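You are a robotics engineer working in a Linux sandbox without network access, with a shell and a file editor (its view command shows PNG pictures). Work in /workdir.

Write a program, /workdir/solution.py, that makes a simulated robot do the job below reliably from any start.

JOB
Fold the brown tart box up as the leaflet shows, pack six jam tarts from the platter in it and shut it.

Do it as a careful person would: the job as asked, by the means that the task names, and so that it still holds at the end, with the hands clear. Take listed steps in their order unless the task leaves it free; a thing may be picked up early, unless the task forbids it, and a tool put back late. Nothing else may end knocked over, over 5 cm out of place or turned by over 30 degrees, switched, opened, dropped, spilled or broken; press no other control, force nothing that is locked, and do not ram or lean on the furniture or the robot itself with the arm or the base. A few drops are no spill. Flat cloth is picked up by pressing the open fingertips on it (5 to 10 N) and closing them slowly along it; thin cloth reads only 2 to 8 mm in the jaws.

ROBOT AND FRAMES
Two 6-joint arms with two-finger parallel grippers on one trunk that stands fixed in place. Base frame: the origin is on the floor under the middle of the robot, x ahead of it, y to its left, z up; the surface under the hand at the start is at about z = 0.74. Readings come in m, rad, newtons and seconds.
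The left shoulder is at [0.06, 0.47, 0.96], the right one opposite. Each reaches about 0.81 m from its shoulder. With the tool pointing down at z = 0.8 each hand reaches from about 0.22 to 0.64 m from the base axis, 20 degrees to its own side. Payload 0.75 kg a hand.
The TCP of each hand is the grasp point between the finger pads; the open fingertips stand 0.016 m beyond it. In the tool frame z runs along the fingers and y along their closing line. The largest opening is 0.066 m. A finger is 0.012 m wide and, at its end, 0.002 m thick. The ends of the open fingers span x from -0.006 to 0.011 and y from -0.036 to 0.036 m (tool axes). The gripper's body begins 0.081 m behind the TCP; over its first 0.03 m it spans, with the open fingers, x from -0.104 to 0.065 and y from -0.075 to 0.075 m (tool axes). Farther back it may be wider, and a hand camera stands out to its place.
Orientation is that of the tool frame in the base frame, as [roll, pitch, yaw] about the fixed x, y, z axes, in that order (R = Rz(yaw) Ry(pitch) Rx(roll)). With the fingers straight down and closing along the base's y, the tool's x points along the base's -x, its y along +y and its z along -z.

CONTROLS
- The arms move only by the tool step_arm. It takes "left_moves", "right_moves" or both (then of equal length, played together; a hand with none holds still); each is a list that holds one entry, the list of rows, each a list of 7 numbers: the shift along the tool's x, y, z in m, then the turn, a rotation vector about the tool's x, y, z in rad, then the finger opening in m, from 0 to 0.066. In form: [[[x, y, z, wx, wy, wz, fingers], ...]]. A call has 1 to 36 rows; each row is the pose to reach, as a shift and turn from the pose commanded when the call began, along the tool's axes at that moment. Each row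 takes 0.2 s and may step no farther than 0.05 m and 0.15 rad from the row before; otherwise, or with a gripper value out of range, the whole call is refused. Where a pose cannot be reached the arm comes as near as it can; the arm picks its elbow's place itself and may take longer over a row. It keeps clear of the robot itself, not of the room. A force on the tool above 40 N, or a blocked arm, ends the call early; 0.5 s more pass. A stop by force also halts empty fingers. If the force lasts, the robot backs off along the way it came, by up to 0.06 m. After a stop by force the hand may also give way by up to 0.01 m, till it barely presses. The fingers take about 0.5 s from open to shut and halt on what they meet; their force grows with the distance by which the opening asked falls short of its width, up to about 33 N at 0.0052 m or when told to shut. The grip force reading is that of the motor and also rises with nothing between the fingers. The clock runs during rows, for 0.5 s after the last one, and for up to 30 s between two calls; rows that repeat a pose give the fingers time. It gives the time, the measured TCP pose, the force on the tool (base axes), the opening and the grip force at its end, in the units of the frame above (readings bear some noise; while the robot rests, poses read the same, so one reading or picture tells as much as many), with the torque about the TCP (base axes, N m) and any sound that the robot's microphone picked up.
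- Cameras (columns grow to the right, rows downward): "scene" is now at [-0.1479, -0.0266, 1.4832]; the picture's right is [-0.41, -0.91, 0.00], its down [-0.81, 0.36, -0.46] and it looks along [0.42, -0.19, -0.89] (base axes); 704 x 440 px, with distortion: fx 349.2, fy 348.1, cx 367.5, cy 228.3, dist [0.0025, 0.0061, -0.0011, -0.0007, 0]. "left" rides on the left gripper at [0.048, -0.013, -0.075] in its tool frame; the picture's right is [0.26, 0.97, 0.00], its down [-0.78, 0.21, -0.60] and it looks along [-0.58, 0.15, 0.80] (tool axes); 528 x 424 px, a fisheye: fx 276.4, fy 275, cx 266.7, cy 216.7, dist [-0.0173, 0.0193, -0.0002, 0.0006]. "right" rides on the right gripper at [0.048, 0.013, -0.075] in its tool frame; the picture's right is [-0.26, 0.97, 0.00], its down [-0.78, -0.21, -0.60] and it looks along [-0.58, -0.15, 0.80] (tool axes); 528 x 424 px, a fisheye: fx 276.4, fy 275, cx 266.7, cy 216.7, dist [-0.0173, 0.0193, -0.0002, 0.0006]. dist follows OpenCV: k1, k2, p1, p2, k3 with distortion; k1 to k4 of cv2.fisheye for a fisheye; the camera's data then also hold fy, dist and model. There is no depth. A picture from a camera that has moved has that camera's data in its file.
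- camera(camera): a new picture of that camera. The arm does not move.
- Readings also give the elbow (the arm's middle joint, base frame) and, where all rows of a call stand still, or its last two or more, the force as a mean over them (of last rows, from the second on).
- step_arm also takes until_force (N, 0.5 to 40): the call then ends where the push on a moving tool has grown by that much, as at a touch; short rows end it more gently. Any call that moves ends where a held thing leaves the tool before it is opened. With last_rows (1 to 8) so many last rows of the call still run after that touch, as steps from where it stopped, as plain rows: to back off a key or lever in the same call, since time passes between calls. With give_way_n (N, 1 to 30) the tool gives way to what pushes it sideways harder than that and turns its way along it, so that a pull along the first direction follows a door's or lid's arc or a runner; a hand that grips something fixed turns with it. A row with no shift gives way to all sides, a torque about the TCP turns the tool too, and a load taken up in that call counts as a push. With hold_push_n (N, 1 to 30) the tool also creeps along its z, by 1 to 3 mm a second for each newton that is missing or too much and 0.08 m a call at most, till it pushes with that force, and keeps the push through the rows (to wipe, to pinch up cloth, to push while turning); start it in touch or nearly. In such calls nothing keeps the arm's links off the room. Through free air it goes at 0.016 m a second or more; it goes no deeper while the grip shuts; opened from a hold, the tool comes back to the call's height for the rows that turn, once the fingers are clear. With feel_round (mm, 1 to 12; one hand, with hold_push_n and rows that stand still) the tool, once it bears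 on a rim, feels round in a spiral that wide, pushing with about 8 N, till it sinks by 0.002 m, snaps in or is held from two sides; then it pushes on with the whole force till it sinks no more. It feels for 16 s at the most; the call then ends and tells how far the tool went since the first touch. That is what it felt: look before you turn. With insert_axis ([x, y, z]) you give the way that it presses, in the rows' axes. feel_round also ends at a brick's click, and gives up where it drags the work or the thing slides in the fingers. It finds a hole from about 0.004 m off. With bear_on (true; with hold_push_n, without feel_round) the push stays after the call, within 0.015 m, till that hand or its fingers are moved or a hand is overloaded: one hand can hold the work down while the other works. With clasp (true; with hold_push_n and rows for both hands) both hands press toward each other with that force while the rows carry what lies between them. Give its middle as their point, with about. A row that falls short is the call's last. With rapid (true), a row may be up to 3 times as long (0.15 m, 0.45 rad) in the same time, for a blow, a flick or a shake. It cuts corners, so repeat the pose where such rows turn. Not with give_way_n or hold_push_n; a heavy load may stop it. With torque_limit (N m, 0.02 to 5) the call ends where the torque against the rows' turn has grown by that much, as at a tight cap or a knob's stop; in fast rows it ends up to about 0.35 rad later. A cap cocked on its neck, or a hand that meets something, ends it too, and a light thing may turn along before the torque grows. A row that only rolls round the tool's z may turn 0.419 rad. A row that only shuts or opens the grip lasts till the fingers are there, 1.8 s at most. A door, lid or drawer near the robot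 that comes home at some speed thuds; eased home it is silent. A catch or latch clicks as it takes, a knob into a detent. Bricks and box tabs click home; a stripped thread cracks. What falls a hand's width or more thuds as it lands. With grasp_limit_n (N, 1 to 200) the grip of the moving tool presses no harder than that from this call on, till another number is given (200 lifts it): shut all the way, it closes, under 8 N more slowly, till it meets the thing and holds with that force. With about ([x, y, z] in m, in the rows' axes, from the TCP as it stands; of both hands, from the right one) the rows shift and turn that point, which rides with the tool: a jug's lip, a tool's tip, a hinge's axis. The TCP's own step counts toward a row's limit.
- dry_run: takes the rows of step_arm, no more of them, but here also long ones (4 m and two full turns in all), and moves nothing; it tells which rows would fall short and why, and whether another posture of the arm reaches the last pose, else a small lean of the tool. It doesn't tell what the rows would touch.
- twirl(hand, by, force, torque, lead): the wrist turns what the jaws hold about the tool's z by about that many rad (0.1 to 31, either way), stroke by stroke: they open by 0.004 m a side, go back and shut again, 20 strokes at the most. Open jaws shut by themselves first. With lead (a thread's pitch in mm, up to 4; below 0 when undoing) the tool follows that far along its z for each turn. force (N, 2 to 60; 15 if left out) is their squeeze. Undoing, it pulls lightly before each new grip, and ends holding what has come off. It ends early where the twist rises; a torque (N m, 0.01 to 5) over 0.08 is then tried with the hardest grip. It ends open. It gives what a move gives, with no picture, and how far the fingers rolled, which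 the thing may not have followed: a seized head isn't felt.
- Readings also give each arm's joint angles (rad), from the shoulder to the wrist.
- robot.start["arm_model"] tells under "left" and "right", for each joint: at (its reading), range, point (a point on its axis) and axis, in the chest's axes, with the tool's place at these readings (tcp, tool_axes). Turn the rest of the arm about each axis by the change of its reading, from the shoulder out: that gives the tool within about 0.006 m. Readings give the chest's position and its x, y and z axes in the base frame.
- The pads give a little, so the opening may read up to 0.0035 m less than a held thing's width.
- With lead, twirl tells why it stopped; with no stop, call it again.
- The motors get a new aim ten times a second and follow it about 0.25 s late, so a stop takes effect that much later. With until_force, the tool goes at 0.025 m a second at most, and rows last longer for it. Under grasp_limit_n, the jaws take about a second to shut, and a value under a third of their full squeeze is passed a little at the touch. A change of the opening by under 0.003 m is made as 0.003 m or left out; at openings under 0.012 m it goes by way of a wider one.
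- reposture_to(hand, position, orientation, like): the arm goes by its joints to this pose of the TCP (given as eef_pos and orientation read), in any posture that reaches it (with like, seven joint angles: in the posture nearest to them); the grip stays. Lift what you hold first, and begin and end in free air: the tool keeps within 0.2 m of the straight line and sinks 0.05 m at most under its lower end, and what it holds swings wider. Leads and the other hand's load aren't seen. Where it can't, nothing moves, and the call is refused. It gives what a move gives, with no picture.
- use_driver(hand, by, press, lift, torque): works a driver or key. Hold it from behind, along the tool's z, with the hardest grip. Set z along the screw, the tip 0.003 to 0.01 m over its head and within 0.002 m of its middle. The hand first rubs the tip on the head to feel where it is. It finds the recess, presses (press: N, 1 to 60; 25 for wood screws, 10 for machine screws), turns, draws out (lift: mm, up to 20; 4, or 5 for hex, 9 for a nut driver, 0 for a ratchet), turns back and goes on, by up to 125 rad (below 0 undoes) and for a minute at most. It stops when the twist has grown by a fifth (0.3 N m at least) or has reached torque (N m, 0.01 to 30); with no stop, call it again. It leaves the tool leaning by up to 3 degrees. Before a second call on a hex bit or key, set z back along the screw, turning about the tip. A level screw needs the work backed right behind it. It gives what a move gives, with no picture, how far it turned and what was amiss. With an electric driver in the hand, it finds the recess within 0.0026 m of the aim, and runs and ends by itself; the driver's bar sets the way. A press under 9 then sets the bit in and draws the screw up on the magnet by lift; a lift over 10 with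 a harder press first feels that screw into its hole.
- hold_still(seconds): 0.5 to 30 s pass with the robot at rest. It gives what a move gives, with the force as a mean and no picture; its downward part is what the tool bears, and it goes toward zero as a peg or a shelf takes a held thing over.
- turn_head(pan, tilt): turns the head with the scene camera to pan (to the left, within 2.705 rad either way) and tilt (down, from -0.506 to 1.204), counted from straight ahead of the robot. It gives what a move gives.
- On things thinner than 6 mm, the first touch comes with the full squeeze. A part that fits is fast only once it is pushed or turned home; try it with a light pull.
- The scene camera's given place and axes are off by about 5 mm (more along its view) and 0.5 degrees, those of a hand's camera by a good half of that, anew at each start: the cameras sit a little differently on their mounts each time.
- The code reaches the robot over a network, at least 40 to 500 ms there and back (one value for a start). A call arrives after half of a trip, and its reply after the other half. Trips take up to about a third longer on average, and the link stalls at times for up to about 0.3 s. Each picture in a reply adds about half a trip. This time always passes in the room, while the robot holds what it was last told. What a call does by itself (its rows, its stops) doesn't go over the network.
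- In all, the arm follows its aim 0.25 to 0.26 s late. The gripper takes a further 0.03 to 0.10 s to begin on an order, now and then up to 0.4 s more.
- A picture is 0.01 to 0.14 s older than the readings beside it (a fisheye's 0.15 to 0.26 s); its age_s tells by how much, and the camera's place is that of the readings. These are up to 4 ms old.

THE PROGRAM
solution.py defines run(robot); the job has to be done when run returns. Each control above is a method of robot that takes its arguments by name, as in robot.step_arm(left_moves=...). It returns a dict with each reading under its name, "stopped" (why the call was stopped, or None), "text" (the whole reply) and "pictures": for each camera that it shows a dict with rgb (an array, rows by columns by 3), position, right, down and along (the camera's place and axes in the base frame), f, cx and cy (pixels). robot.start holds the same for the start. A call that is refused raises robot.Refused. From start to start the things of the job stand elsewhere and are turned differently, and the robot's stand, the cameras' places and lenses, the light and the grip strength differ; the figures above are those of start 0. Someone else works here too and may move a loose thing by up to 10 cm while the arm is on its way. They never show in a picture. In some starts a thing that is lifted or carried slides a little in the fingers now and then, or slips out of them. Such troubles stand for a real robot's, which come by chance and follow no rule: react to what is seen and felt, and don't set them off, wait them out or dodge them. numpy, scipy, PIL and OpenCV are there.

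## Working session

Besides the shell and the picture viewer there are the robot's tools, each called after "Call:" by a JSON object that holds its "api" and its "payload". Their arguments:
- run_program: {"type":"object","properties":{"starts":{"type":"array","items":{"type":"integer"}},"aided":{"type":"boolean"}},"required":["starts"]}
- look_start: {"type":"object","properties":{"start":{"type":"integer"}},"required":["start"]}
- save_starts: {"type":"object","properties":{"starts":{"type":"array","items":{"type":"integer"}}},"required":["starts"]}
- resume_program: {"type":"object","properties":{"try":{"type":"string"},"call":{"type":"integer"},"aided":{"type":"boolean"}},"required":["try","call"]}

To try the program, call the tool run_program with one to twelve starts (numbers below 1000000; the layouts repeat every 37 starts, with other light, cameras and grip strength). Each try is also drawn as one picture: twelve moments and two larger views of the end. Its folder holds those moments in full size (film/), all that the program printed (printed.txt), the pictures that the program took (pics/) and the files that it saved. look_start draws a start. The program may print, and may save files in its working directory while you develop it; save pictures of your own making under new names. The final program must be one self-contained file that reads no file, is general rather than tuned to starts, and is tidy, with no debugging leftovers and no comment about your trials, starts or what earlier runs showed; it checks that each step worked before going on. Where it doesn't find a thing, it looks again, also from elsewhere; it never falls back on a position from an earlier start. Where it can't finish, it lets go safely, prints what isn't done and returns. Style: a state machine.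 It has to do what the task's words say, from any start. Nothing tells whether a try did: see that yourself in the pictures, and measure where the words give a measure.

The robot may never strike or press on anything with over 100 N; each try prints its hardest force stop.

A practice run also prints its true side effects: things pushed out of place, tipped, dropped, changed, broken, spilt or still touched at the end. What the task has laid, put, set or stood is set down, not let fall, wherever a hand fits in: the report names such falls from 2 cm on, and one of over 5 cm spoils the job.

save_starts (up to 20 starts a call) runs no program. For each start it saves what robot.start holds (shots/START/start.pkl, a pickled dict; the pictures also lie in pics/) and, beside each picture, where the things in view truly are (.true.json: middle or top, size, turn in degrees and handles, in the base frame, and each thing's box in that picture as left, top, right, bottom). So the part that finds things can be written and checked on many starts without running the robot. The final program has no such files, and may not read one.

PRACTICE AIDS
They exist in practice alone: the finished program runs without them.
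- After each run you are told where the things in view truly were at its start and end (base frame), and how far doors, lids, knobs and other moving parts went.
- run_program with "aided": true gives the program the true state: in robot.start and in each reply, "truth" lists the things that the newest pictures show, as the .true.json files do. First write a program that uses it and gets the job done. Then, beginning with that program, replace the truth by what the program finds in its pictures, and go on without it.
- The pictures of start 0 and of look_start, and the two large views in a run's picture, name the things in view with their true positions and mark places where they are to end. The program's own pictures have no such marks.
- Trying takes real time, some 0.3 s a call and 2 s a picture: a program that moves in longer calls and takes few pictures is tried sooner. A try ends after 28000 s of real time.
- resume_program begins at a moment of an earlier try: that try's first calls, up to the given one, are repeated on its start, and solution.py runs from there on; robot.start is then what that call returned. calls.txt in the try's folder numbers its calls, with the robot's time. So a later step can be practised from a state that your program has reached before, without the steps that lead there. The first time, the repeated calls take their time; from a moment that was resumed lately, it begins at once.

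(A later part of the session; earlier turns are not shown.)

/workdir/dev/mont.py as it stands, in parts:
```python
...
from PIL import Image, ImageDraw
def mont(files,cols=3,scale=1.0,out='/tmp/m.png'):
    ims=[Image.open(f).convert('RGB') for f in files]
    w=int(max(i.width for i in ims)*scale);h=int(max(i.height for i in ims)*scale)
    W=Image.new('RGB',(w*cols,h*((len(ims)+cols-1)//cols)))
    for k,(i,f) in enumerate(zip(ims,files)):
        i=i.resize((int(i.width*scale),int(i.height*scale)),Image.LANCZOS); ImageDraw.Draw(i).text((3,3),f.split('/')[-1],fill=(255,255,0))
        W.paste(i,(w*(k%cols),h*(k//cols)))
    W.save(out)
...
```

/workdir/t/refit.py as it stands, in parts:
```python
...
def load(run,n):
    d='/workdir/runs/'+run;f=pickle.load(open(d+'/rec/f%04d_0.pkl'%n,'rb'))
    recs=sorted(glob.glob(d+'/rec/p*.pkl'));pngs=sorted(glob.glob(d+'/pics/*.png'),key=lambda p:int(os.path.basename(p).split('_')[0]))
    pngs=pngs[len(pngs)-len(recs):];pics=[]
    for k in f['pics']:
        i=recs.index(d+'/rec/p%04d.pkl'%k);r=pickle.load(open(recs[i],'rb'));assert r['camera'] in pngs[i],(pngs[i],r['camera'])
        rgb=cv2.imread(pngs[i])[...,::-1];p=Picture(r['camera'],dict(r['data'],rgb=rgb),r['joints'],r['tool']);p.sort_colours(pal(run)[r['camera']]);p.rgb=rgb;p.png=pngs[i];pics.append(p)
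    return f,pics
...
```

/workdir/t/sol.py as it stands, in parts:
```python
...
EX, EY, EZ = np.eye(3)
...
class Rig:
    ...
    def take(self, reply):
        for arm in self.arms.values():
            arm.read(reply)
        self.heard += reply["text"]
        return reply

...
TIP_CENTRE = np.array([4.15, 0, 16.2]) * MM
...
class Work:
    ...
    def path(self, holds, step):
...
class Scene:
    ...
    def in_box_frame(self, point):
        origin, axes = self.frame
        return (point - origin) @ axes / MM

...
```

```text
truly, parts that move: brown tart box right front ear turns from 90 (shut) to 0 (open) degrees: 0 at the start, -0.3 to 90 on the way, 89.5 at the end; brown tart box wall top turns from 90 (shut) to 0 (open) degrees: 0 at the start, 0 to 80.8 on the way, 80.7 at the end; brown tart box inner wall turns from 90 (shut) to 0 (open) degrees: 0 at the start, 0 to 126 on the way, 98.4 at the end; brown tart box front wall turns from 90 (shut) to 0 (open) degrees: -0 at the start, -0 to 90.7 on the way, 89.4 at the end; brown tart box right side turns from 90 (shut) to 0 (open) degrees: 0 at the start, -0.1 to 134.5 on the way, 89.4 at the end; brown tart box left front ear turns from 90 (shut) to 0 (open) degrees: 0 at the start, -1.4 to 90 on the way, 89.5 at the end; brown tart box right back ear turns from 90 (shut) to 0 (open) degrees: 0 at the start, -0.1 to 163.4 on the way, 89.5 at the end; brown tart box right lid wing turns from 90 (shut) to 0 (open) degrees: 0 at the start, 0 to 172 on the way, 93 at the end
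Trying again, as the left hand slid off the inner wall.

start 107: the program ran to its end; ended at 1830 s after 860 calls; force stops 0; side effects: none; picture: runs/159_start107/film.png
truly, at the start (base frame, m): brown tart box middle [0.311, -0.258, 0.741], turned 160.0 degrees; jam tart middle [0.477, 0.077, 0.761], turned 75.0 degrees; brown tart box inside top [0.31, -0.259, 0.743], turned 160.0 degrees; jam tart middle [0.356, 0.089, 0.761], turned 45.0 degrees; jam tart middle [0.42, 0.148, 0.761], turned 61.0 degrees; jam tart middle [0.295, 0.16, 0.761], turned 121.0 degrees; jam tart middle [0.411, 0.026, 0.761], turned 87.0 degrees; jam tart middle [0.364, 0.214, 0.761], turned 85.0 degrees; platter middle [0.387, 0.119, 0.745], turned 40.0 degrees; brown tart box front wall middle [0.354, -0.142, 0.741], turned to -0.0 degrees (shut 90.0, open 0.0); brown tart box wall top middle [0.363, -0.119, 0.741], turned to 0.0 degrees (shut 90.0, open 0.0); brown tart box left front ear middle [0.465, -0.182, 0.741], turned to 0.0 degrees (shut 90.0, open 0.0); brown tart box inner wall middle [0.371, -0.096, 0.741], turned to 0.0 degrees (shut 90.0, open 0.0); brown tart box left side middle [0.422, -0.299, 0.741], turned to 0.0 degrees (shut 90.0, open 0.0); brown tart box right front ear middle [0.244, -0.099, 0.741], turned to 0.0 degrees (shut 90.0, open 0.0); brown tart box right side middle [0.2, -0.216, 0.741], turned to 0.0 degrees (shut 90.0, open 0.0)
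truly, at the end (base frame, m): brown tart box inside top [0.387, -0.148, 0.743], turned 170.0 degrees; brown tart box back wall middle [0.37, -0.247, 0.763], turned to 87.2 degrees (shut 90.0, open 0.0); leaflet middle [0.616, -0.398, 0.873], turned -99.0 degrees; brown tart box lid middle [0.386, -0.153, 0.781], turned to 94.7 degrees (shut 90.0, open 0.0)
truly, parts that move: brown tart box front wall turns from 90 (shut) to 0 (open) degrees: -0 at the start, -0 to 90.8 on the way, 89.4 at the end; brown tart box wall top turns from 90 (shut) to 0 (open) degrees: 0 at the start, -0.1 to 81.2 on the way, 79.4 at the end; brown tart box left front ear turns from 90 (shut) to 0 (open) degrees: 0 at the start, -1.9 to 90.2 on the way, 89.5 at the end; brown tart box inner wall turns from 90 (shut) to 0 (open) degrees: 0 at the start, 0 to 137.8 on the way, 99.6 at the end; brown tart box left side turns from 90 (shut) to 0 (open) degrees: 0 at the start, -0.1 to 136.5 on the way, 89.5 at the end; brown tart box right front ear turns from 90 (shut) to 0 (open) degrees: 0 at the start, 0 to 90.1 on the way, 89.7 at the end; brown tart box right side turns from 90 (shut) to 0 (open) degrees: 0 at the start, -0.1 to 129.1 on the way, 89.4 at the end; brown tart box back wall turns from 90 (shut) to 0 (open) degrees: -0 at the start, -2.4 to 90.6 on the way, 87.2 at the end
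Trying again, as the left hand slid off the inner wall.

start 109: the program ran to its end; ended at 1413 s after 758 calls; force stops 0; side effects: none; picture: runs/159_start109/film.png
truly, at the start (base frame, m): brown tart box middle [0.487, -0.226, 0.741], turned 163.0 degrees; jam tart middle [0.531, 0.173, 0.761], turned 151.0 degrees; brown tart box inside top [0.486, -0.228, 0.743], turned 163.0 degrees; jam tart middle [0.465, 0.117, 0.761], turned 174.0 degrees; jam tart middle [0.603, 0.229, 0.761], turned 164.0 degrees; jam tart middle [0.518, 0.048, 0.761], turned -149.0 degrees; jam tart middle [0.59, 0.108, 0.761], turned 134.0 degrees; jam tart middle [0.653, 0.163, 0.761], turned 176.0 degrees; brown tart box right side middle [0.374, -0.192, 0.741], turned to 0.0 degrees (shut 90.0, open 0.0); brown tart box right front ear middle [0.41, -0.072, 0.741], turned to 0.0 degrees (shut 90.0, open 0.0); platter middle [0.56, 0.139, 0.745], turned 130.0 degrees; brown tart box right back ear middle [0.338, -0.309, 0.741], turned to 0.0 degrees (shut 90.0, open 0.0); brown tart box front wall middle [0.523, -0.108, 0.741], turned to -0.0 degrees (shut 90.0, open 0.0); brown tart box wall top middle [0.53, -0.084, 0.741], turned to 0.0 degrees (shut 90.0, open 0.0); brown tart box inner wall middle [0.537, -0.061, 0.741], turned to 0.0 degrees (shut 90.0, open 0.0); brown tart box back wall middle [0.451, -0.344, 0.741], turned to -0.0 degrees (shut 90.0, open 0.0)
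truly, at the end (base frame, m): brown tart box inside top [0.397, -0.155, 0.743], turned 178.0 degrees; brown tart box back wall middle [0.394, -0.256, 0.763], turned to 87.2 degrees (shut 90.0, open 0.0); brown tart box lid middle [0.397, -0.16, 0.781], turned to 94.7 degrees (shut 90.0, open 0.0); brown tart box right lid wing middle [0.305, -0.155, 0.764], turned to 90.8 degrees (shut 90.0, open 0.0); brown tart box right side middle [0.3, -0.15, 0.763], turned to 89.4 degrees (shut 90.0, open 0.0)
truly, parts that move: brown tart box right side turns from 90 (shut) to 0 (open) degrees: 0 at the start, 0 to 134.9 on the way, 89.4 at the end; brown tart box right front ear turns from 90 (shut) to 0 (open) degrees: 0 at the start, -1.3 to 90.7 on the way, 89.5 at the end; brown tart box right back ear turns from 90 (shut) to 0 (open) degrees: 0 at the start, -0.2 to 169.6 on the way, 93 at the end; brown tart box front wall turns from 90 (shut) to 0 (open) degrees: -0 at the start, -0 to 90.7 on the way, 89.3 at the end; brown tart box wall top turns from 90 (shut) to 0 (open) degrees: 0 at the start, 0 to 87.5 on the way, 87.3 at the end; brown tart box inner wall turns from 90 (shut) to 0 (open) degrees: 0 at the start, 0 to 127.3 on the way, 91.8 at the end; brown tart box back wall turns from 90 (shut) to 0 (open) degrees: -0 at the start, -2.6 to 90.6 on the way, 87.2 at the end; brown tart box right lid wing turns from 90 (shut) to 0 (open) degrees: 0 at the start, 0 to 172 on the way, 90.8 at the end
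```

View /workdir/runs/159_start80/film.png

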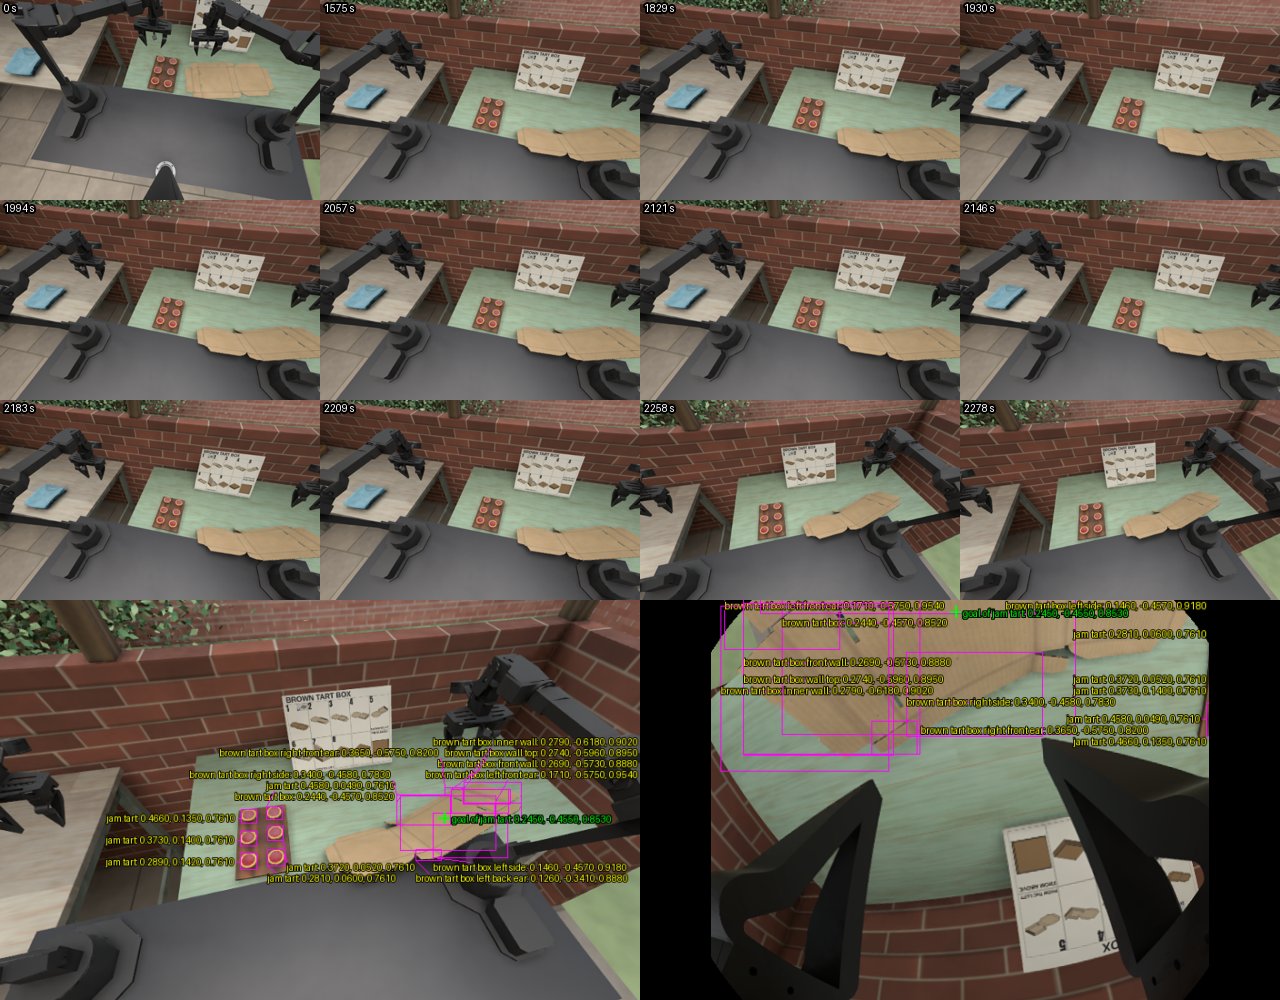

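```bash
cd /workdir; head -12 runs/159_start80/printed.txt; head -130 runs/159_start80/calls.txt | awk '{printf "%s:%s:%s  ", $1,$2,substr($4,1,4)} NR%10==0{print ""}'; ls runs/159_start80/pics | grep png | head -60 | tr '\n' ' '
```

```text
Trying again, as the box can't be found.
Going on, though the box can't be found.
Trying again, as the box can't be found.
Going on, though the box can't be found.
Trying again, as the box can't be found.
Going on, though the box can't be found.
Trying again, as the box can't be found.
Going on, though the box can't be found.
Trying again, as the box can't be found.
Going on, though the box can't be found.
Trying again, as the box can't be found.
Going on, though the box can't be found.
1:1.8:repo  2:3.7:repo  3:5.0:turn  4:5.1:came  5:7.5:turn  6:7.6:came  7:10.2:step  8:10.3:came  9:10.4:came  10:13.1:step  
11:13.1:came  12:13.2:came  13:16.6:step  14:16.6:came  15:16.7:came  16:19.5:step  17:19.5:came  18:24.8:step  19:24.9:came  20:25.0:came  
21:26.7:step  22:27.8:step  23:29.8:step  24:32.0:step  25:32.0:came  26:32.2:came  27:35.3:step  28:35.4:came  29:35.5:came  30:39.6:step  
31:39.6:came  32:39.8:came  33:44.5:step  34:44.6:came  35:44.7:came  36:48.6:step  37:48.7:came  38:48.8:came  39:51.9:step  40:52.0:came  
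41:52.1:came  42:53.9:step  43:54.9:step  44:55.8:step  45:59.3:step  46:62.0:step  47:63.6:step  48:65.5:step  49:67.4:step  50:67.5:came  
51:67.6:came  52:71.7:step  53:71.7:came  54:71.8:came  55:73.7:step  56:74.7:step  57:77.6:step  58:79.8:step  59:81.4:step  60:82.8:step  
61:84.7:step  62:84.8:came  63:84.9:came  64:91.3:step  65:92.1:repo  66:92.8:repo  67:96.2:step  68:97.3:turn  69:97.6:came  70:101.8:turn  
71:102.5:repo  72:103.3:repo  73:104.6:turn  74:104.7:came  75:109.0:turn  76:109.8:repo  77:110.6:repo  78:111.9:turn  79:112.0:came  80:116.5:turn  
81:117.3:repo  82:118.0:repo  83:118.1:came  84:122.1:repo  85:122.9:repo  86:123.9:turn  87:124.0:came  88:128.2:turn  89:129.0:repo  90:129.8:repo  
91:131.1:turn  92:131.1:came  93:135.6:turn  94:136.4:repo  95:137.1:repo  96:138.5:turn  97:138.6:came  98:143.1:turn  99:146.9:step  100:147.0:came  
101:147.1:came  102:155.0:step  103:155.8:repo  104:156.6:repo  105:160.3:step  106:161.4:turn  107:161.5:came  108:165.6:turn  109:166.4:repo  110:167.1:repo  
111:168.4:turn  112:168.5:came  113:172.9:turn  114:173.6:repo  115:174.4:repo  116:175.8:turn  117:175.8:came  118:180.3:turn  119:181.1:repo  120:181.9:repo  
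121:181.9:came  122:185.7:repo  123:186.5:repo  124:187.6:turn  125:187.6:came  126:191.7:turn  127:192.4:repo  128:193.2:repo  129:194.5:turn  130:194.6:came  
000_left.png 000_right.png 000_scene.png 004_scene.png 006_scene.png 008_scene.png 009_right.png 011_scene.png 012_right.png 014_scene.png 015_right.png 017_scene.png 020_scene.png 021_right.png 027_scene.png 028_right.png 030_scene.png 031_right.png 033_scene.png 034_right.png 036_scene.png 037_right.png 039_scene.png 040_right.png 042_scene.png 043_right.png 054_scene.png 055_right.png 057_scene.png 058_right.png 068_scene.png 069_right.png 077_scene.png 083_scene.png 089_scene.png 094_scene.png 098_scene.png 1003_scene.png 1008_scene.png 1012_scene.png 1016_scene.png 1021_scene.png 1026_scene.png 1029_scene.png 1030_right.png 1036_scene.png 1041_scene.png 1046_scene.png 104_scene.png 1050_scene.png 1054_scene.png 1059_scene.png 1064_scene.png 1067_scene.png 1068_right.png 1074_scene.png 1079_scene.png 1084_scene.png 1088_scene.png 1092_scene.png 
```

```bash
cd /workdir; python - <<'E'
import cv2,numpy as np
d='runs/159_start80/pics/'
names=['054_scene','055_right','057_scene','058_right','068_scene','069_right']
ims=[]
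for n in names:
    im=cv2.imread(d+n+'.png');im=cv2.resize(im,(int(im.shape[1]*424/im.shape[0]),424));c=np.zeros((424,680 if 'scene' in n else 530,3),np.uint8);c[:,:im.shape[1]]=im[:,:c.shape[1]];cv2.putText(c,n,(5,20),0,.7,(0,255,255),2);ims.append(c)
cv2.imwrite('/tmp/m.png',np.vstack([np.hstack(ims[i:i+2]) for i in (0,2,4)]))
E
```

```text
(no output)
```

View /tmp/m.png

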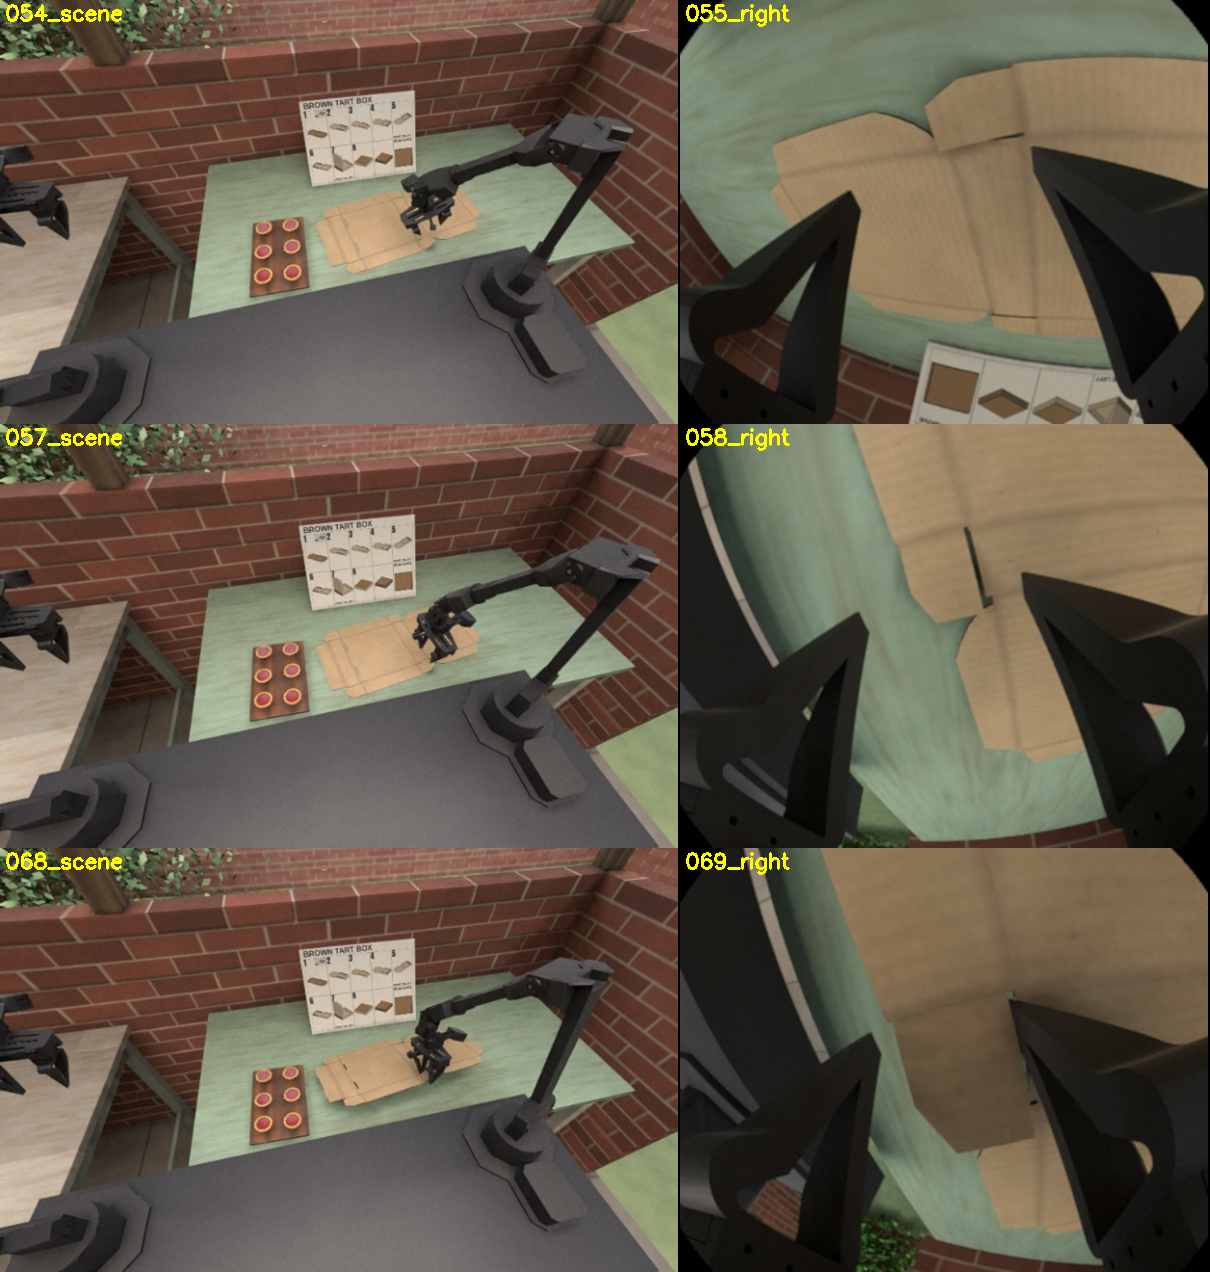

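```bash
cd /workdir; python mk.py "job.runs[raise_sides]>=2 or har.SPY.clock>100" "
import har
o=sol.Work.do
def do(self,*a,**k):
    try: return o(self,*a,**k)
    finally: har.log('      tips',self.fingertip(-1),self.fingertip(1))
sol.Work.do=do"; python t/ends.py 159
```

```text
/workdir/dev/v/020Traceback (most recent call last):
  File "/workdir/t/ends.py", line 15, in <module>
    i=max(j for j in range(len(P)-3) if names[j:j+4]==['s','l','s','r'])
ValueError: max() iterable argument is empty
```

Call:
{"api": "run_program", "payload": {"starts": [80], "aided": true}}

```text
start 80: the program ran to its end; ended at 87 s after 64 calls; force stops 0; side effects: none; picture: runs/160_start80/film.png
truly, at the start (base frame, m): brown tart box middle [0.374, -0.241, 0.741], turned -170.0 degrees; jam tart middle [0.372, 0.052, 0.761], turned -72.0 degrees; brown tart box inside top [0.375, -0.243, 0.743], turned -170.0 degrees; jam tart middle [0.289, 0.142, 0.761], turned -46.0 degrees; jam tart middle [0.466, 0.135, 0.761], turned -12.0 degrees; jam tart middle [0.373, 0.14, 0.761], turned -88.0 degrees; jam tart middle [0.458, 0.049, 0.761], turned -48.0 degrees; jam tart middle [0.281, 0.06, 0.761], turned -58.0 degrees; brown tart box wall top middle [0.35, -0.095, 0.741], turned to 0.0 degrees (shut 90.0, open 0.0); brown tart box front wall middle [0.354, -0.12, 0.741], turned to -0.0 degrees (shut 90.0, open 0.0); brown tart box inner wall middle [0.346, -0.071, 0.741], turned to 0.0 degrees (shut 90.0, open 0.0); brown tart box right front ear middle [0.237, -0.137, 0.741], turned to 0.0 degrees (shut 90.0, open 0.0); brown tart box left front ear middle [0.47, -0.098, 0.741], turned to 0.0 degrees (shut 90.0, open 0.0); platter middle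 [0.373, 0.097, 0.745], turned -93.0 degrees; brown tart box right side middle [0.258, -0.261, 0.741], turned to 0.0 degrees (shut 90.0, open 0.0); brown tart box left side middle [0.491, -0.222, 0.741], turned to 0.0 degrees (shut 90.0, open 0.0)
truly, at the end (base frame, m): brown tart box middle [0.405, -0.237, 0.742], turned -172.0 degrees; jam tart middle [0.372, 0.052, 0.761], turned -72.0 degrees; brown tart box inside top [0.405, -0.238, 0.743], turned -172.0 degrees; jam tart middle [0.289, 0.142, 0.761], turned -46.0 degrees; jam tart middle [0.466, 0.135, 0.761], turned -12.0 degrees; jam tart middle [0.373, 0.14, 0.761], turned -88.0 degrees; jam tart middle [0.458, 0.049, 0.761], turned -48.0 degrees; jam tart middle [0.281, 0.06, 0.761], turned -58.0 degrees; brown tart box right back ear middle [0.307, -0.372, 0.755], turned to 17.8 degrees (shut 90.0, open 0.0); brown tart box right side middle [0.289, -0.252, 0.748], turned to 16.6 degrees (shut 90.0, open 0.0); brown tart box back wall middle [0.421, -0.359, 0.742], turned to 0.0 degrees (shut 90.0, open 0.0); brown tart box right lid wing middle [0.329, -0.493, 0.742], turned to 0.0 degrees (shut 90.0, open 0.0); brown tart box lid middle [0.437, -0.476, 0.742], turned to -0.0 degrees (shut 90.0, open 0.0); brown tart box left back ear middle [0.538, -0.343, 0.742], turned to 0.8 degrees (shut 90.0, open 0.0); brown tart box right front ear middle [0.272, -0.128, 0.748], turned to 0.0 degrees (shut 90.0, open 0.0); brown tart box left side middle [0.522, -0.221, 0.742], turned to 0.0 degrees (shut 90.0, open 0.0)
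truly, parts that move: brown tart box wall top turns from 90 (shut) to 0 (open) degrees: 0 at the start, 0 to 0 on the way, 0 at the end; brown tart box front wall turns from 90 (shut) to 0 (open) degrees: -0 at the start, -0 to -0 on the way, 0 at the end; brown tart box inner wall turns from 90 (shut) to 0 (open) degrees: 0 at the start, 0 to 0 on the way, 0 at the end; brown tart box right front ear turns from 90 (shut) to 0 (open) degrees: 0 at the start, 0 to 0 on the way, 0 at the end; brown tart box left front ear turns from 90 (shut) to 0 (open) degrees: 0 at the start, 0 to 0 on the way, 0 at the end; brown tart box right side turns from 90 (shut) to 0 (open) degrees: 0 at the start, -0.1 to 38.5 on the way, 16.6 at the end; brown tart box left side turns from 90 (shut) to 0 (open) degrees: 0 at the start, 0 to 0 on the way, 0 at the end; brown tart box right lid wing turns from 90 (shut) to 0 (open) degrees: 0 at the start, 0 to 0 on the way, 0 at the end
```

View /tmp/ends.png

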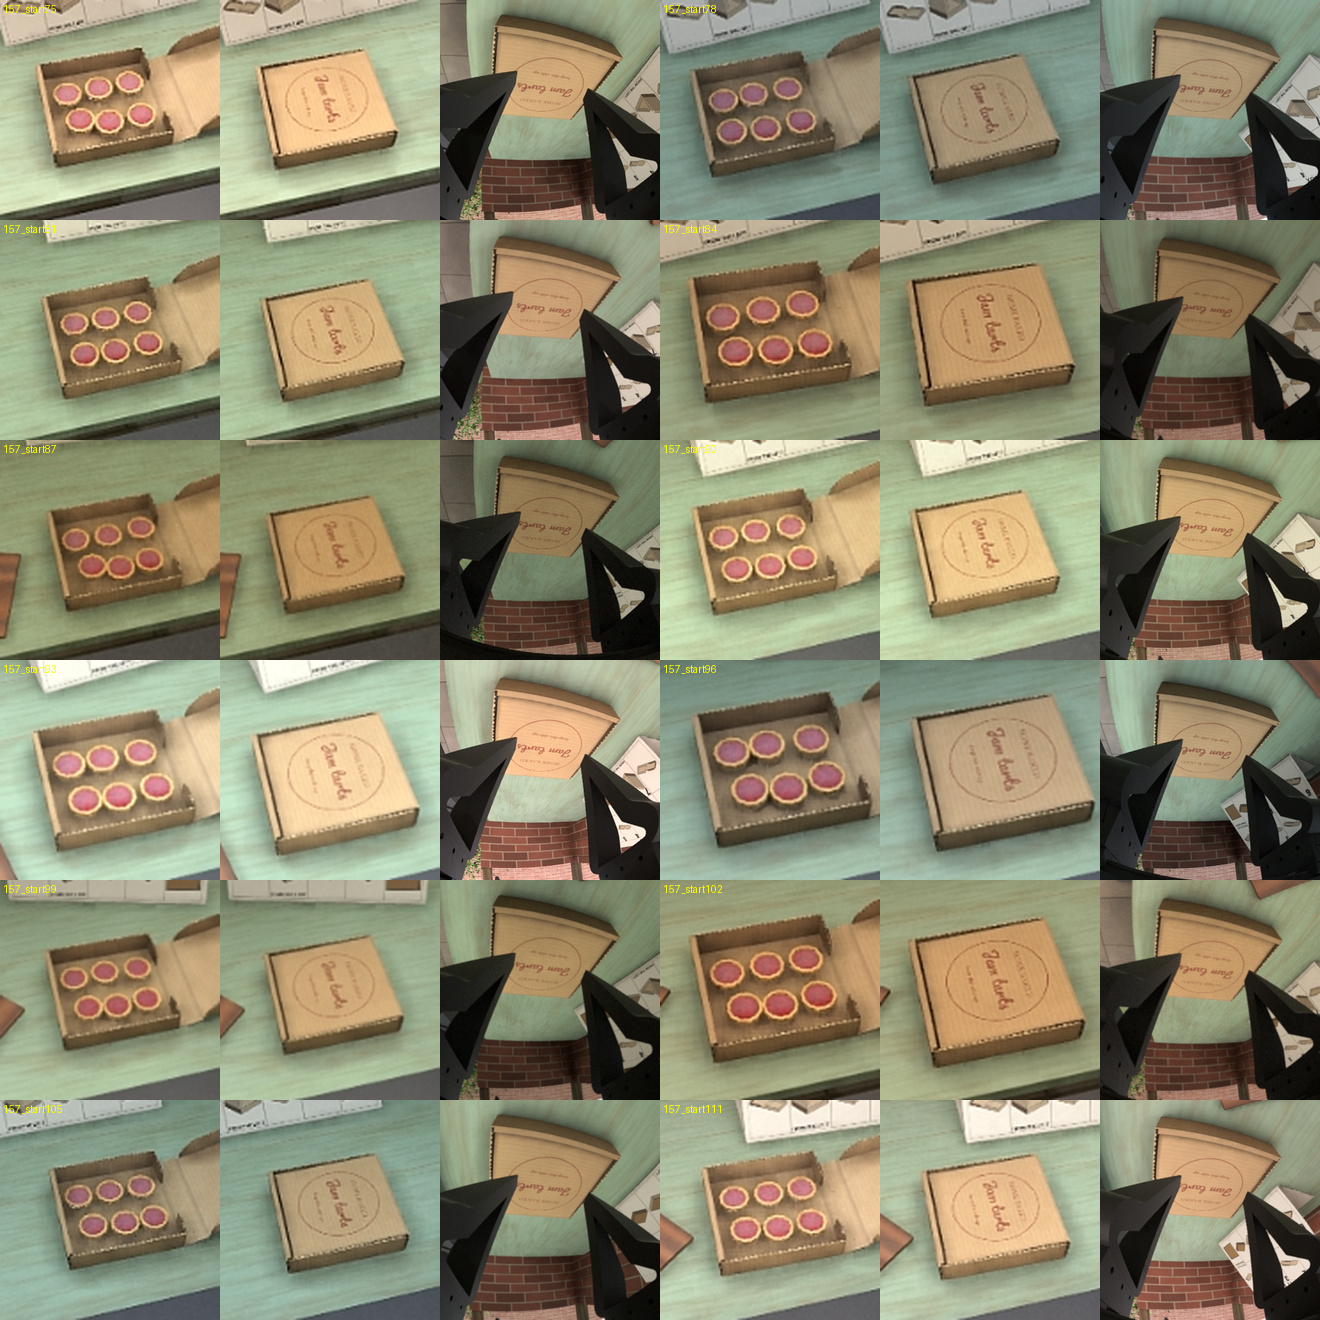

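```bash
cd /workdir; cat t/ends.py; grep -A40 "pinch_up -1 -1 lever" runs/160_start80/log.txt | cut -c1-200
```

```text
import sys,glob,json,re,os
import numpy as np
from PIL import Image,ImageDraw
def crop(f,p,half,size=200):
    d=json.load(open(f[:-4]+'.json'));im=Image.open(f).convert('RGB')
    v=np.array(p)-d['position'];z=v@d['along'];u=d['cx']+d['f']*(v@d['right'])/z;w=d['cy']+d['f']*(v@d['down'])/z
    return im.crop((int(u-half),int(w-half),int(u+half),int(w+half))).resize((size,size),Image.LANCZOS)
runs=sorted(glob.glob('/workdir/runs/%s_start*'%sys.argv[1]),key=lambda d:int(d.split('start')[-1]))
M=Image.new('RGB',(1320,220*((len(runs)+1)//2)))
for k,d in enumerate(runs):
    P=sorted(glob.glob(d+'/pics/*.png'),key=lambda f:int(os.path.basename(f).split('_')[0]))
    S=[f for f in P if 'scene' in f];L=[f for f in P if 'left' in f]
    names=[os.path.basename(f).split('_')[1][0] for f in P]
    # the last scene picture before the left hand braces the box for shutting
    i=max(j for j in range(len(P)-3) if names[j:j+4]==['s','l','s','r'])
    x,y=(k%2)*660,(k//2)*220
    M.paste(crop(P[i-1],(0.4,-0.16,0.76),62,220),(x,y));M.paste(crop(S[-1] if False else S[-2],(0.4,-0.16,0.76),62,220),(x+220,y))
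    M.paste(Image.open(L[-1]).convert('RGB').crop((52,0,476,424)).resize((220,220),Image.LANCZOS),(x+440,y))
    ImageDraw.Draw(M).text((x+3,y+3),d.split('/')[-1],fill=(255,255,0))
M.save('/tmp/ends.png')
  53   69.0  > pinch_up -1 -1 lever
  56   73.2   fit sr [100.  97.] at [ 396.  -241.2    6.3] err [-7.  -4.2 -0.7]  nbe17/18
  57   75.1     do r pinch_up 1871 miss [-0.4 -0.4  0.1] w 58.9/59 sq 0 F [ 2. -0.  0.]
  57   75.1       tips [ -84.7 -107.1    7.1] [-143.6 -107.3    5.3]
  58   78.1     do r pinch_up 1873 miss [-0.6 -0.7 -0.7] w 50.1/46 sq 8 F [-0.  1. 11.]
  58   78.1       tips [ -86.8 -107.5    2.7] [-136.9 -107.5    1.3]
  59   80.7     do r pinch_up 1876 miss [-2.1  0.   0.1] w 48.5/39 sq 8 F [-7. -2. 22.]
  59   80.7       tips [ -86.4 -106.9    3.6] [-130.8 -106.7   23.2]
  60   82.7     do r pinch_up 1879 miss [-1.6 -0.   0.7] w 46.5/36 sq 3 F [-7. -1. 24.]
  60   82.7       tips [ -85.9 -106.9    4.4] [-122.9 -106.7   32.6]
  61   84.6     do r pinch_up 1883 miss [-1.4 -0.3  0.6] w 49.0/38 sq 6 F [-2. -0. 16.]
  61   84.6       tips [ -86.3 -107.     3.6] [-132.7 -107.1   19.1]
  62   86.6     do r pinch_up 1885 miss [-1.  -0.1  1. ] w 58.0/58 sq 0 F [ 0. -0. -2.]
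  62   86.6       tips [ -87.1 -106.8   66.2] [-142.4 -107.1   83.9]
  64   86.6   fit sr [99. 87.] at [ 397.2 -240.4    6.6] err [-7.8 -3.4 -1.4]  ns15/17 nbe16/18
  64   86.6 == raise_sides
  64   86.6 stopped by harness
```

```bash
cd /workdir; sed -i 's/^    i=max(j for j in range(len(P)-3) if names\[j:j+4\]==\[.s.,.l.,.s.,.r.\])/    i=max([j for j in range(len(P)-3) if names[j:j+4]==list("slsr")] or [len(P)-1])/' t/ends.py; python t/ends.py 159; ls runs/159_start80 runs/160_start80/ck; cat > solution.py <<'E'
import sys,pickle,glob
sys.path.insert(0,'/workdir/dev/v/020')
import sol,har
from sol import *
def run(robot):
    n,job=pickle.load(open(sorted(glob.glob('/workdir/runs/160_start80/ck/*.pkl'))[-1],'rb'))
    sc=job.scene;sc.rig.robot=robot;sc.rig.take(robot.start);arm=sc.rig.arms['right'];p,R=arm.pose
    np.set_printoptions(precision=1,suppress=True)
    for f in (-1,1): print('tip',sc.in_box_frame(p+R@(TIP_CENTRE+f*arm.width/2*EY)))
    print(robot.start['text'][:600])
    r=robot.camera(camera='right');r2=robot.camera(camera='scene')
E
```

```text
runs/159_start80:
calls.txt
film
film.png
pics
printed.txt
solution.py

runs/160_start80/ck:
0000_0.0_survey.pkl
0006_7.5_learn_right_arm.pkl
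0038_48.9_raise_sides.pkl
0053_69.0_raise_sides.pkl
0064_86.6_raise_sides.pkl
```

View /tmp/ends.png

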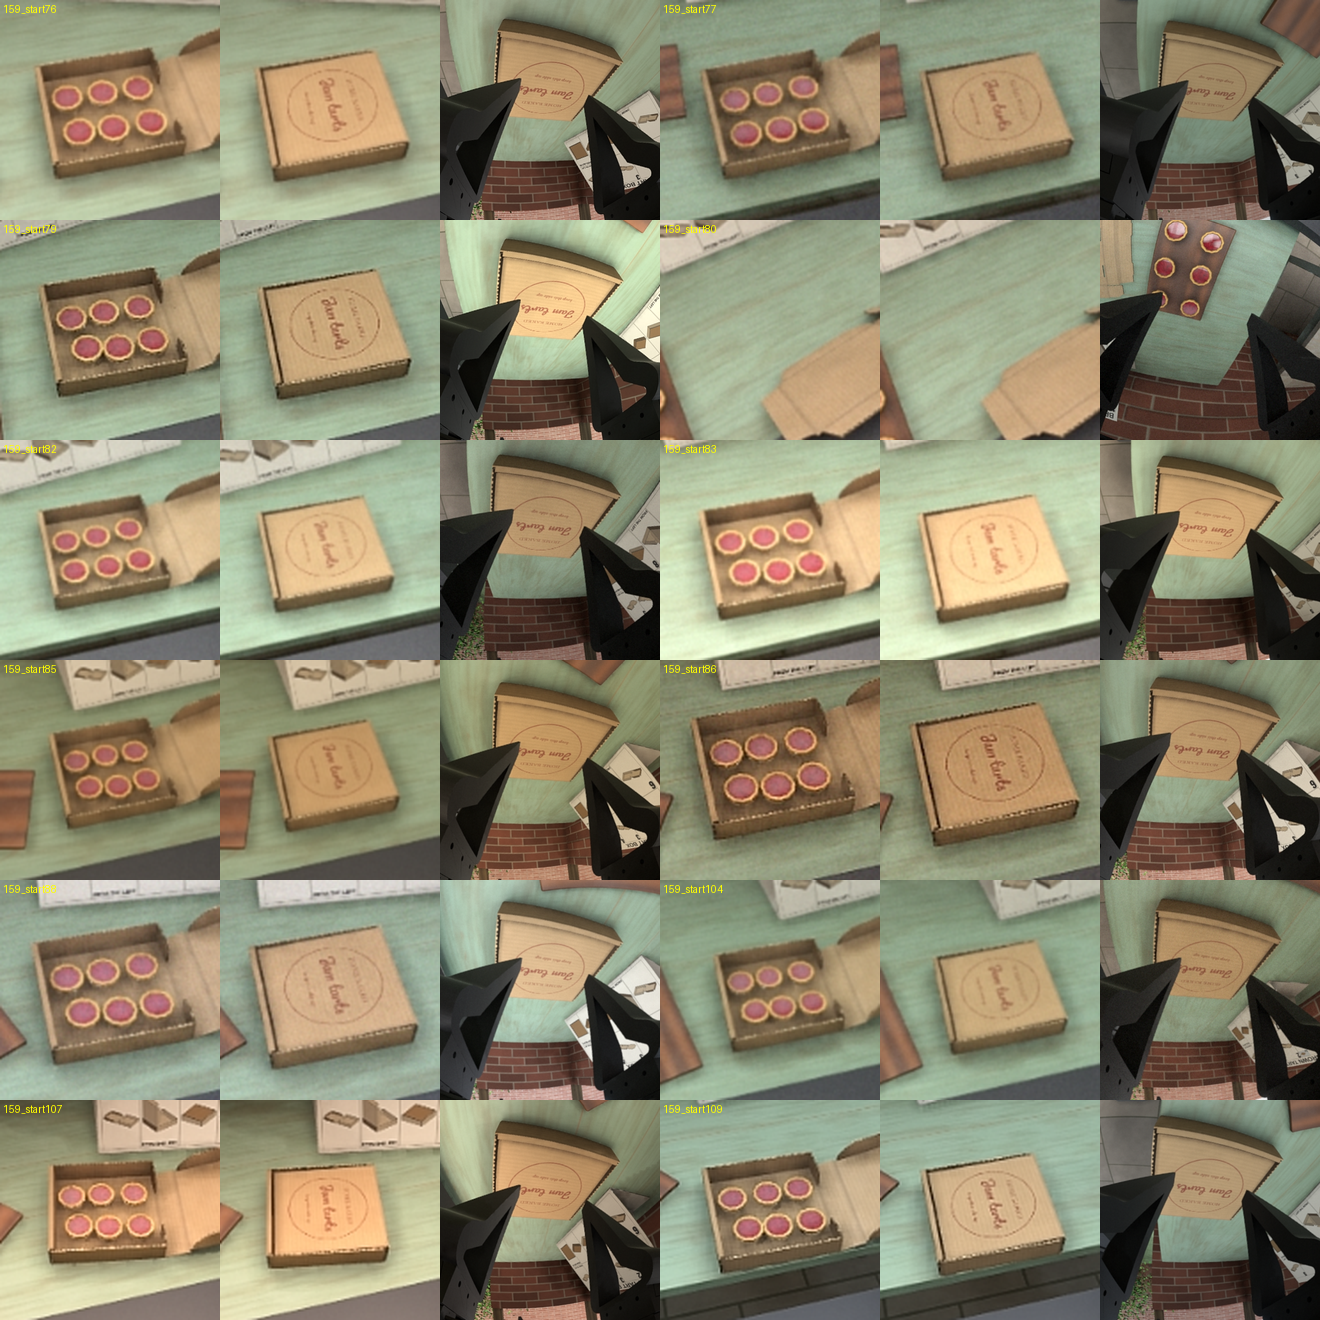

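Call:
{"api": "resume_program", "payload": {"try": "159_start80", "call": 59, "aided": true}}

```text
start 80: the program ran to its end; ended at 82 s after 2 calls; force stops 0; side effects: tart box right back ear is still touched; tart box back is still touched; picture: runs/161_start80/film.png
truly, at the start (base frame, m): brown tart box middle [0.374, -0.241, 0.741], turned -170.0 degrees; jam tart middle [0.372, 0.052, 0.761], turned -72.0 degrees; brown tart box inside top [0.375, -0.243, 0.743], turned -170.0 degrees; jam tart middle [0.289, 0.142, 0.761], turned -46.0 degrees; jam tart middle [0.466, 0.135, 0.761], turned -12.0 degrees; jam tart middle [0.373, 0.14, 0.761], turned -88.0 degrees; jam tart middle [0.458, 0.049, 0.761], turned -48.0 degrees; jam tart middle [0.281, 0.06, 0.761], turned -58.0 degrees; brown tart box wall top middle [0.35, -0.095, 0.741], turned to 0.0 degrees (shut 90.0, open 0.0); brown tart box front wall middle [0.354, -0.12, 0.741], turned to -0.0 degrees (shut 90.0, open 0.0); brown tart box inner wall middle [0.346, -0.071, 0.741], turned to 0.0 degrees (shut 90.0, open 0.0); brown tart box right front ear middle [0.237, -0.137, 0.741], turned to 0.0 degrees (shut 90.0, open 0.0); brown tart box left front ear middle [0.47, -0.098, 0.741], turned to 0.0 degrees (shut 90.0, open 0.0); platter middle [0.373, 0.097, 0.745], turned -93.0 degrees; brown tart box right side middle [0.258, -0.261, 0.741], turned to 0.0 degrees (shut 90.0, open 0.0); brown tart box left side middle [0.491, -0.222, 0.741], turned to 0.0 degrees (shut 90.0, open 0.0)
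truly, at the end (base frame, m): brown tart box middle [0.402, -0.227, 0.742], turned -167.0 degrees; jam tart middle [0.372, 0.052, 0.761], turned -72.0 degrees; brown tart box inside top [0.402, -0.228, 0.743], turned -167.0 degrees; jam tart middle [0.289, 0.142, 0.761], turned -46.0 degrees; jam tart middle [0.466, 0.135, 0.761], turned -12.0 degrees; jam tart middle [0.373, 0.14, 0.761], turned -88.0 degrees; jam tart middle [0.458, 0.049, 0.761], turned -48.0 degrees; jam tart middle [0.281, 0.06, 0.761], turned -58.0 degrees; brown tart box right back ear middle [0.32, -0.367, 0.763], turned to 36.4 degrees (shut 90.0, open 0.0); brown tart box back wall middle [0.43, -0.347, 0.741], turned to 0.0 degrees (shut 90.0, open 0.0); brown tart box right side middle [0.288, -0.253, 0.749], turned to 20.4 degrees (shut 90.0, open 0.0); brown tart box right lid wing middle [0.352, -0.489, 0.742], turned to 0.0 degrees (shut 90.0, open 0.0); brown tart box lid middle [0.457, -0.461, 0.742], turned to -0.0 degrees (shut 90.0, open 0.0); brown tart box left back ear middle [0.545, -0.319, 0.742], turned to 0.1 degrees (shut 90.0, open 0.0); brown tart box right front ear middle [0.26, -0.131, 0.749], turned to 0.0 degrees (shut 90.0, open 0.0); brown tart box left side middle [0.517, -0.199, 0.742], turned to 0.0 degrees (shut 90.0, open 0.0)
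truly, parts that move: brown tart box wall top turns from 90 (shut) to 0 (open) degrees: 0 at the start, 0 to 0 on the way, 0 at the end; brown tart box front wall turns from 90 (shut) to 0 (open) degrees: -0 at the start, -0 to -0 on the way, 0 at the end; brown tart box inner wall turns from 90 (shut) to 0 (open) degrees: 0 at the start, 0 to 0 on the way, 0 at the end; brown tart box right front ear turns from 90 (shut) to 0 (open) degrees: 0 at the start, 0 to 0 on the way, 0 at the end; brown tart box left front ear turns from 90 (shut) to 0 (open) degrees: 0 at the start, 0 to 0 on the way, 0 at the end; brown tart box right side turns from 90 (shut) to 0 (open) degrees: 0 at the start, -0.1 to 20.4 on the way, 20.4 at the end; brown tart box left side turns from 90 (shut) to 0 (open) degrees: 0 at the start, 0 to 0 on the way, 0 at the end; brown tart box right lid wing turns from 90 (shut) to 0 (open) degrees: 0 at the start, 0 to 0 on the way, 0 at the end
tip [-120.3 -106.8   24.7]
tip [ -91.7 -106.7    1.9]
clock: 81.4
left_eef_pos: [0.2957, 0.4709, 1.0673]
left_orientation: [-3.14, -0.012, -3.142]
left_ft_force: [0.3, -0.1, 0.6]
left_torque: [0.01, -0.02, -0.02]
left_grip_width: 0.066
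left_gripper_force: 0.0
left_joint angles: [-0.005, -0.4, 0.0, 1.946, 0.002, 1.607, -0.007]
left_elbow: [-0.002, 0.4701, 1.26]
right_eef_pos: [0.3212, -0.358, 0.7592]
right_orientation: [-2.525, 0.068, 1.646]
right_ft_force: [-10.1, -3.1, 21.2]
right_torque: [0.14, -0.26, 0.02]
right_grip_width: 0.0366
right_gripper_force: 4.6
right_joint angles: [0.337, 0.63, 0.0, 1.899, 0.103, 1.227, 1.787]
right_elbow: [0.2721,
```

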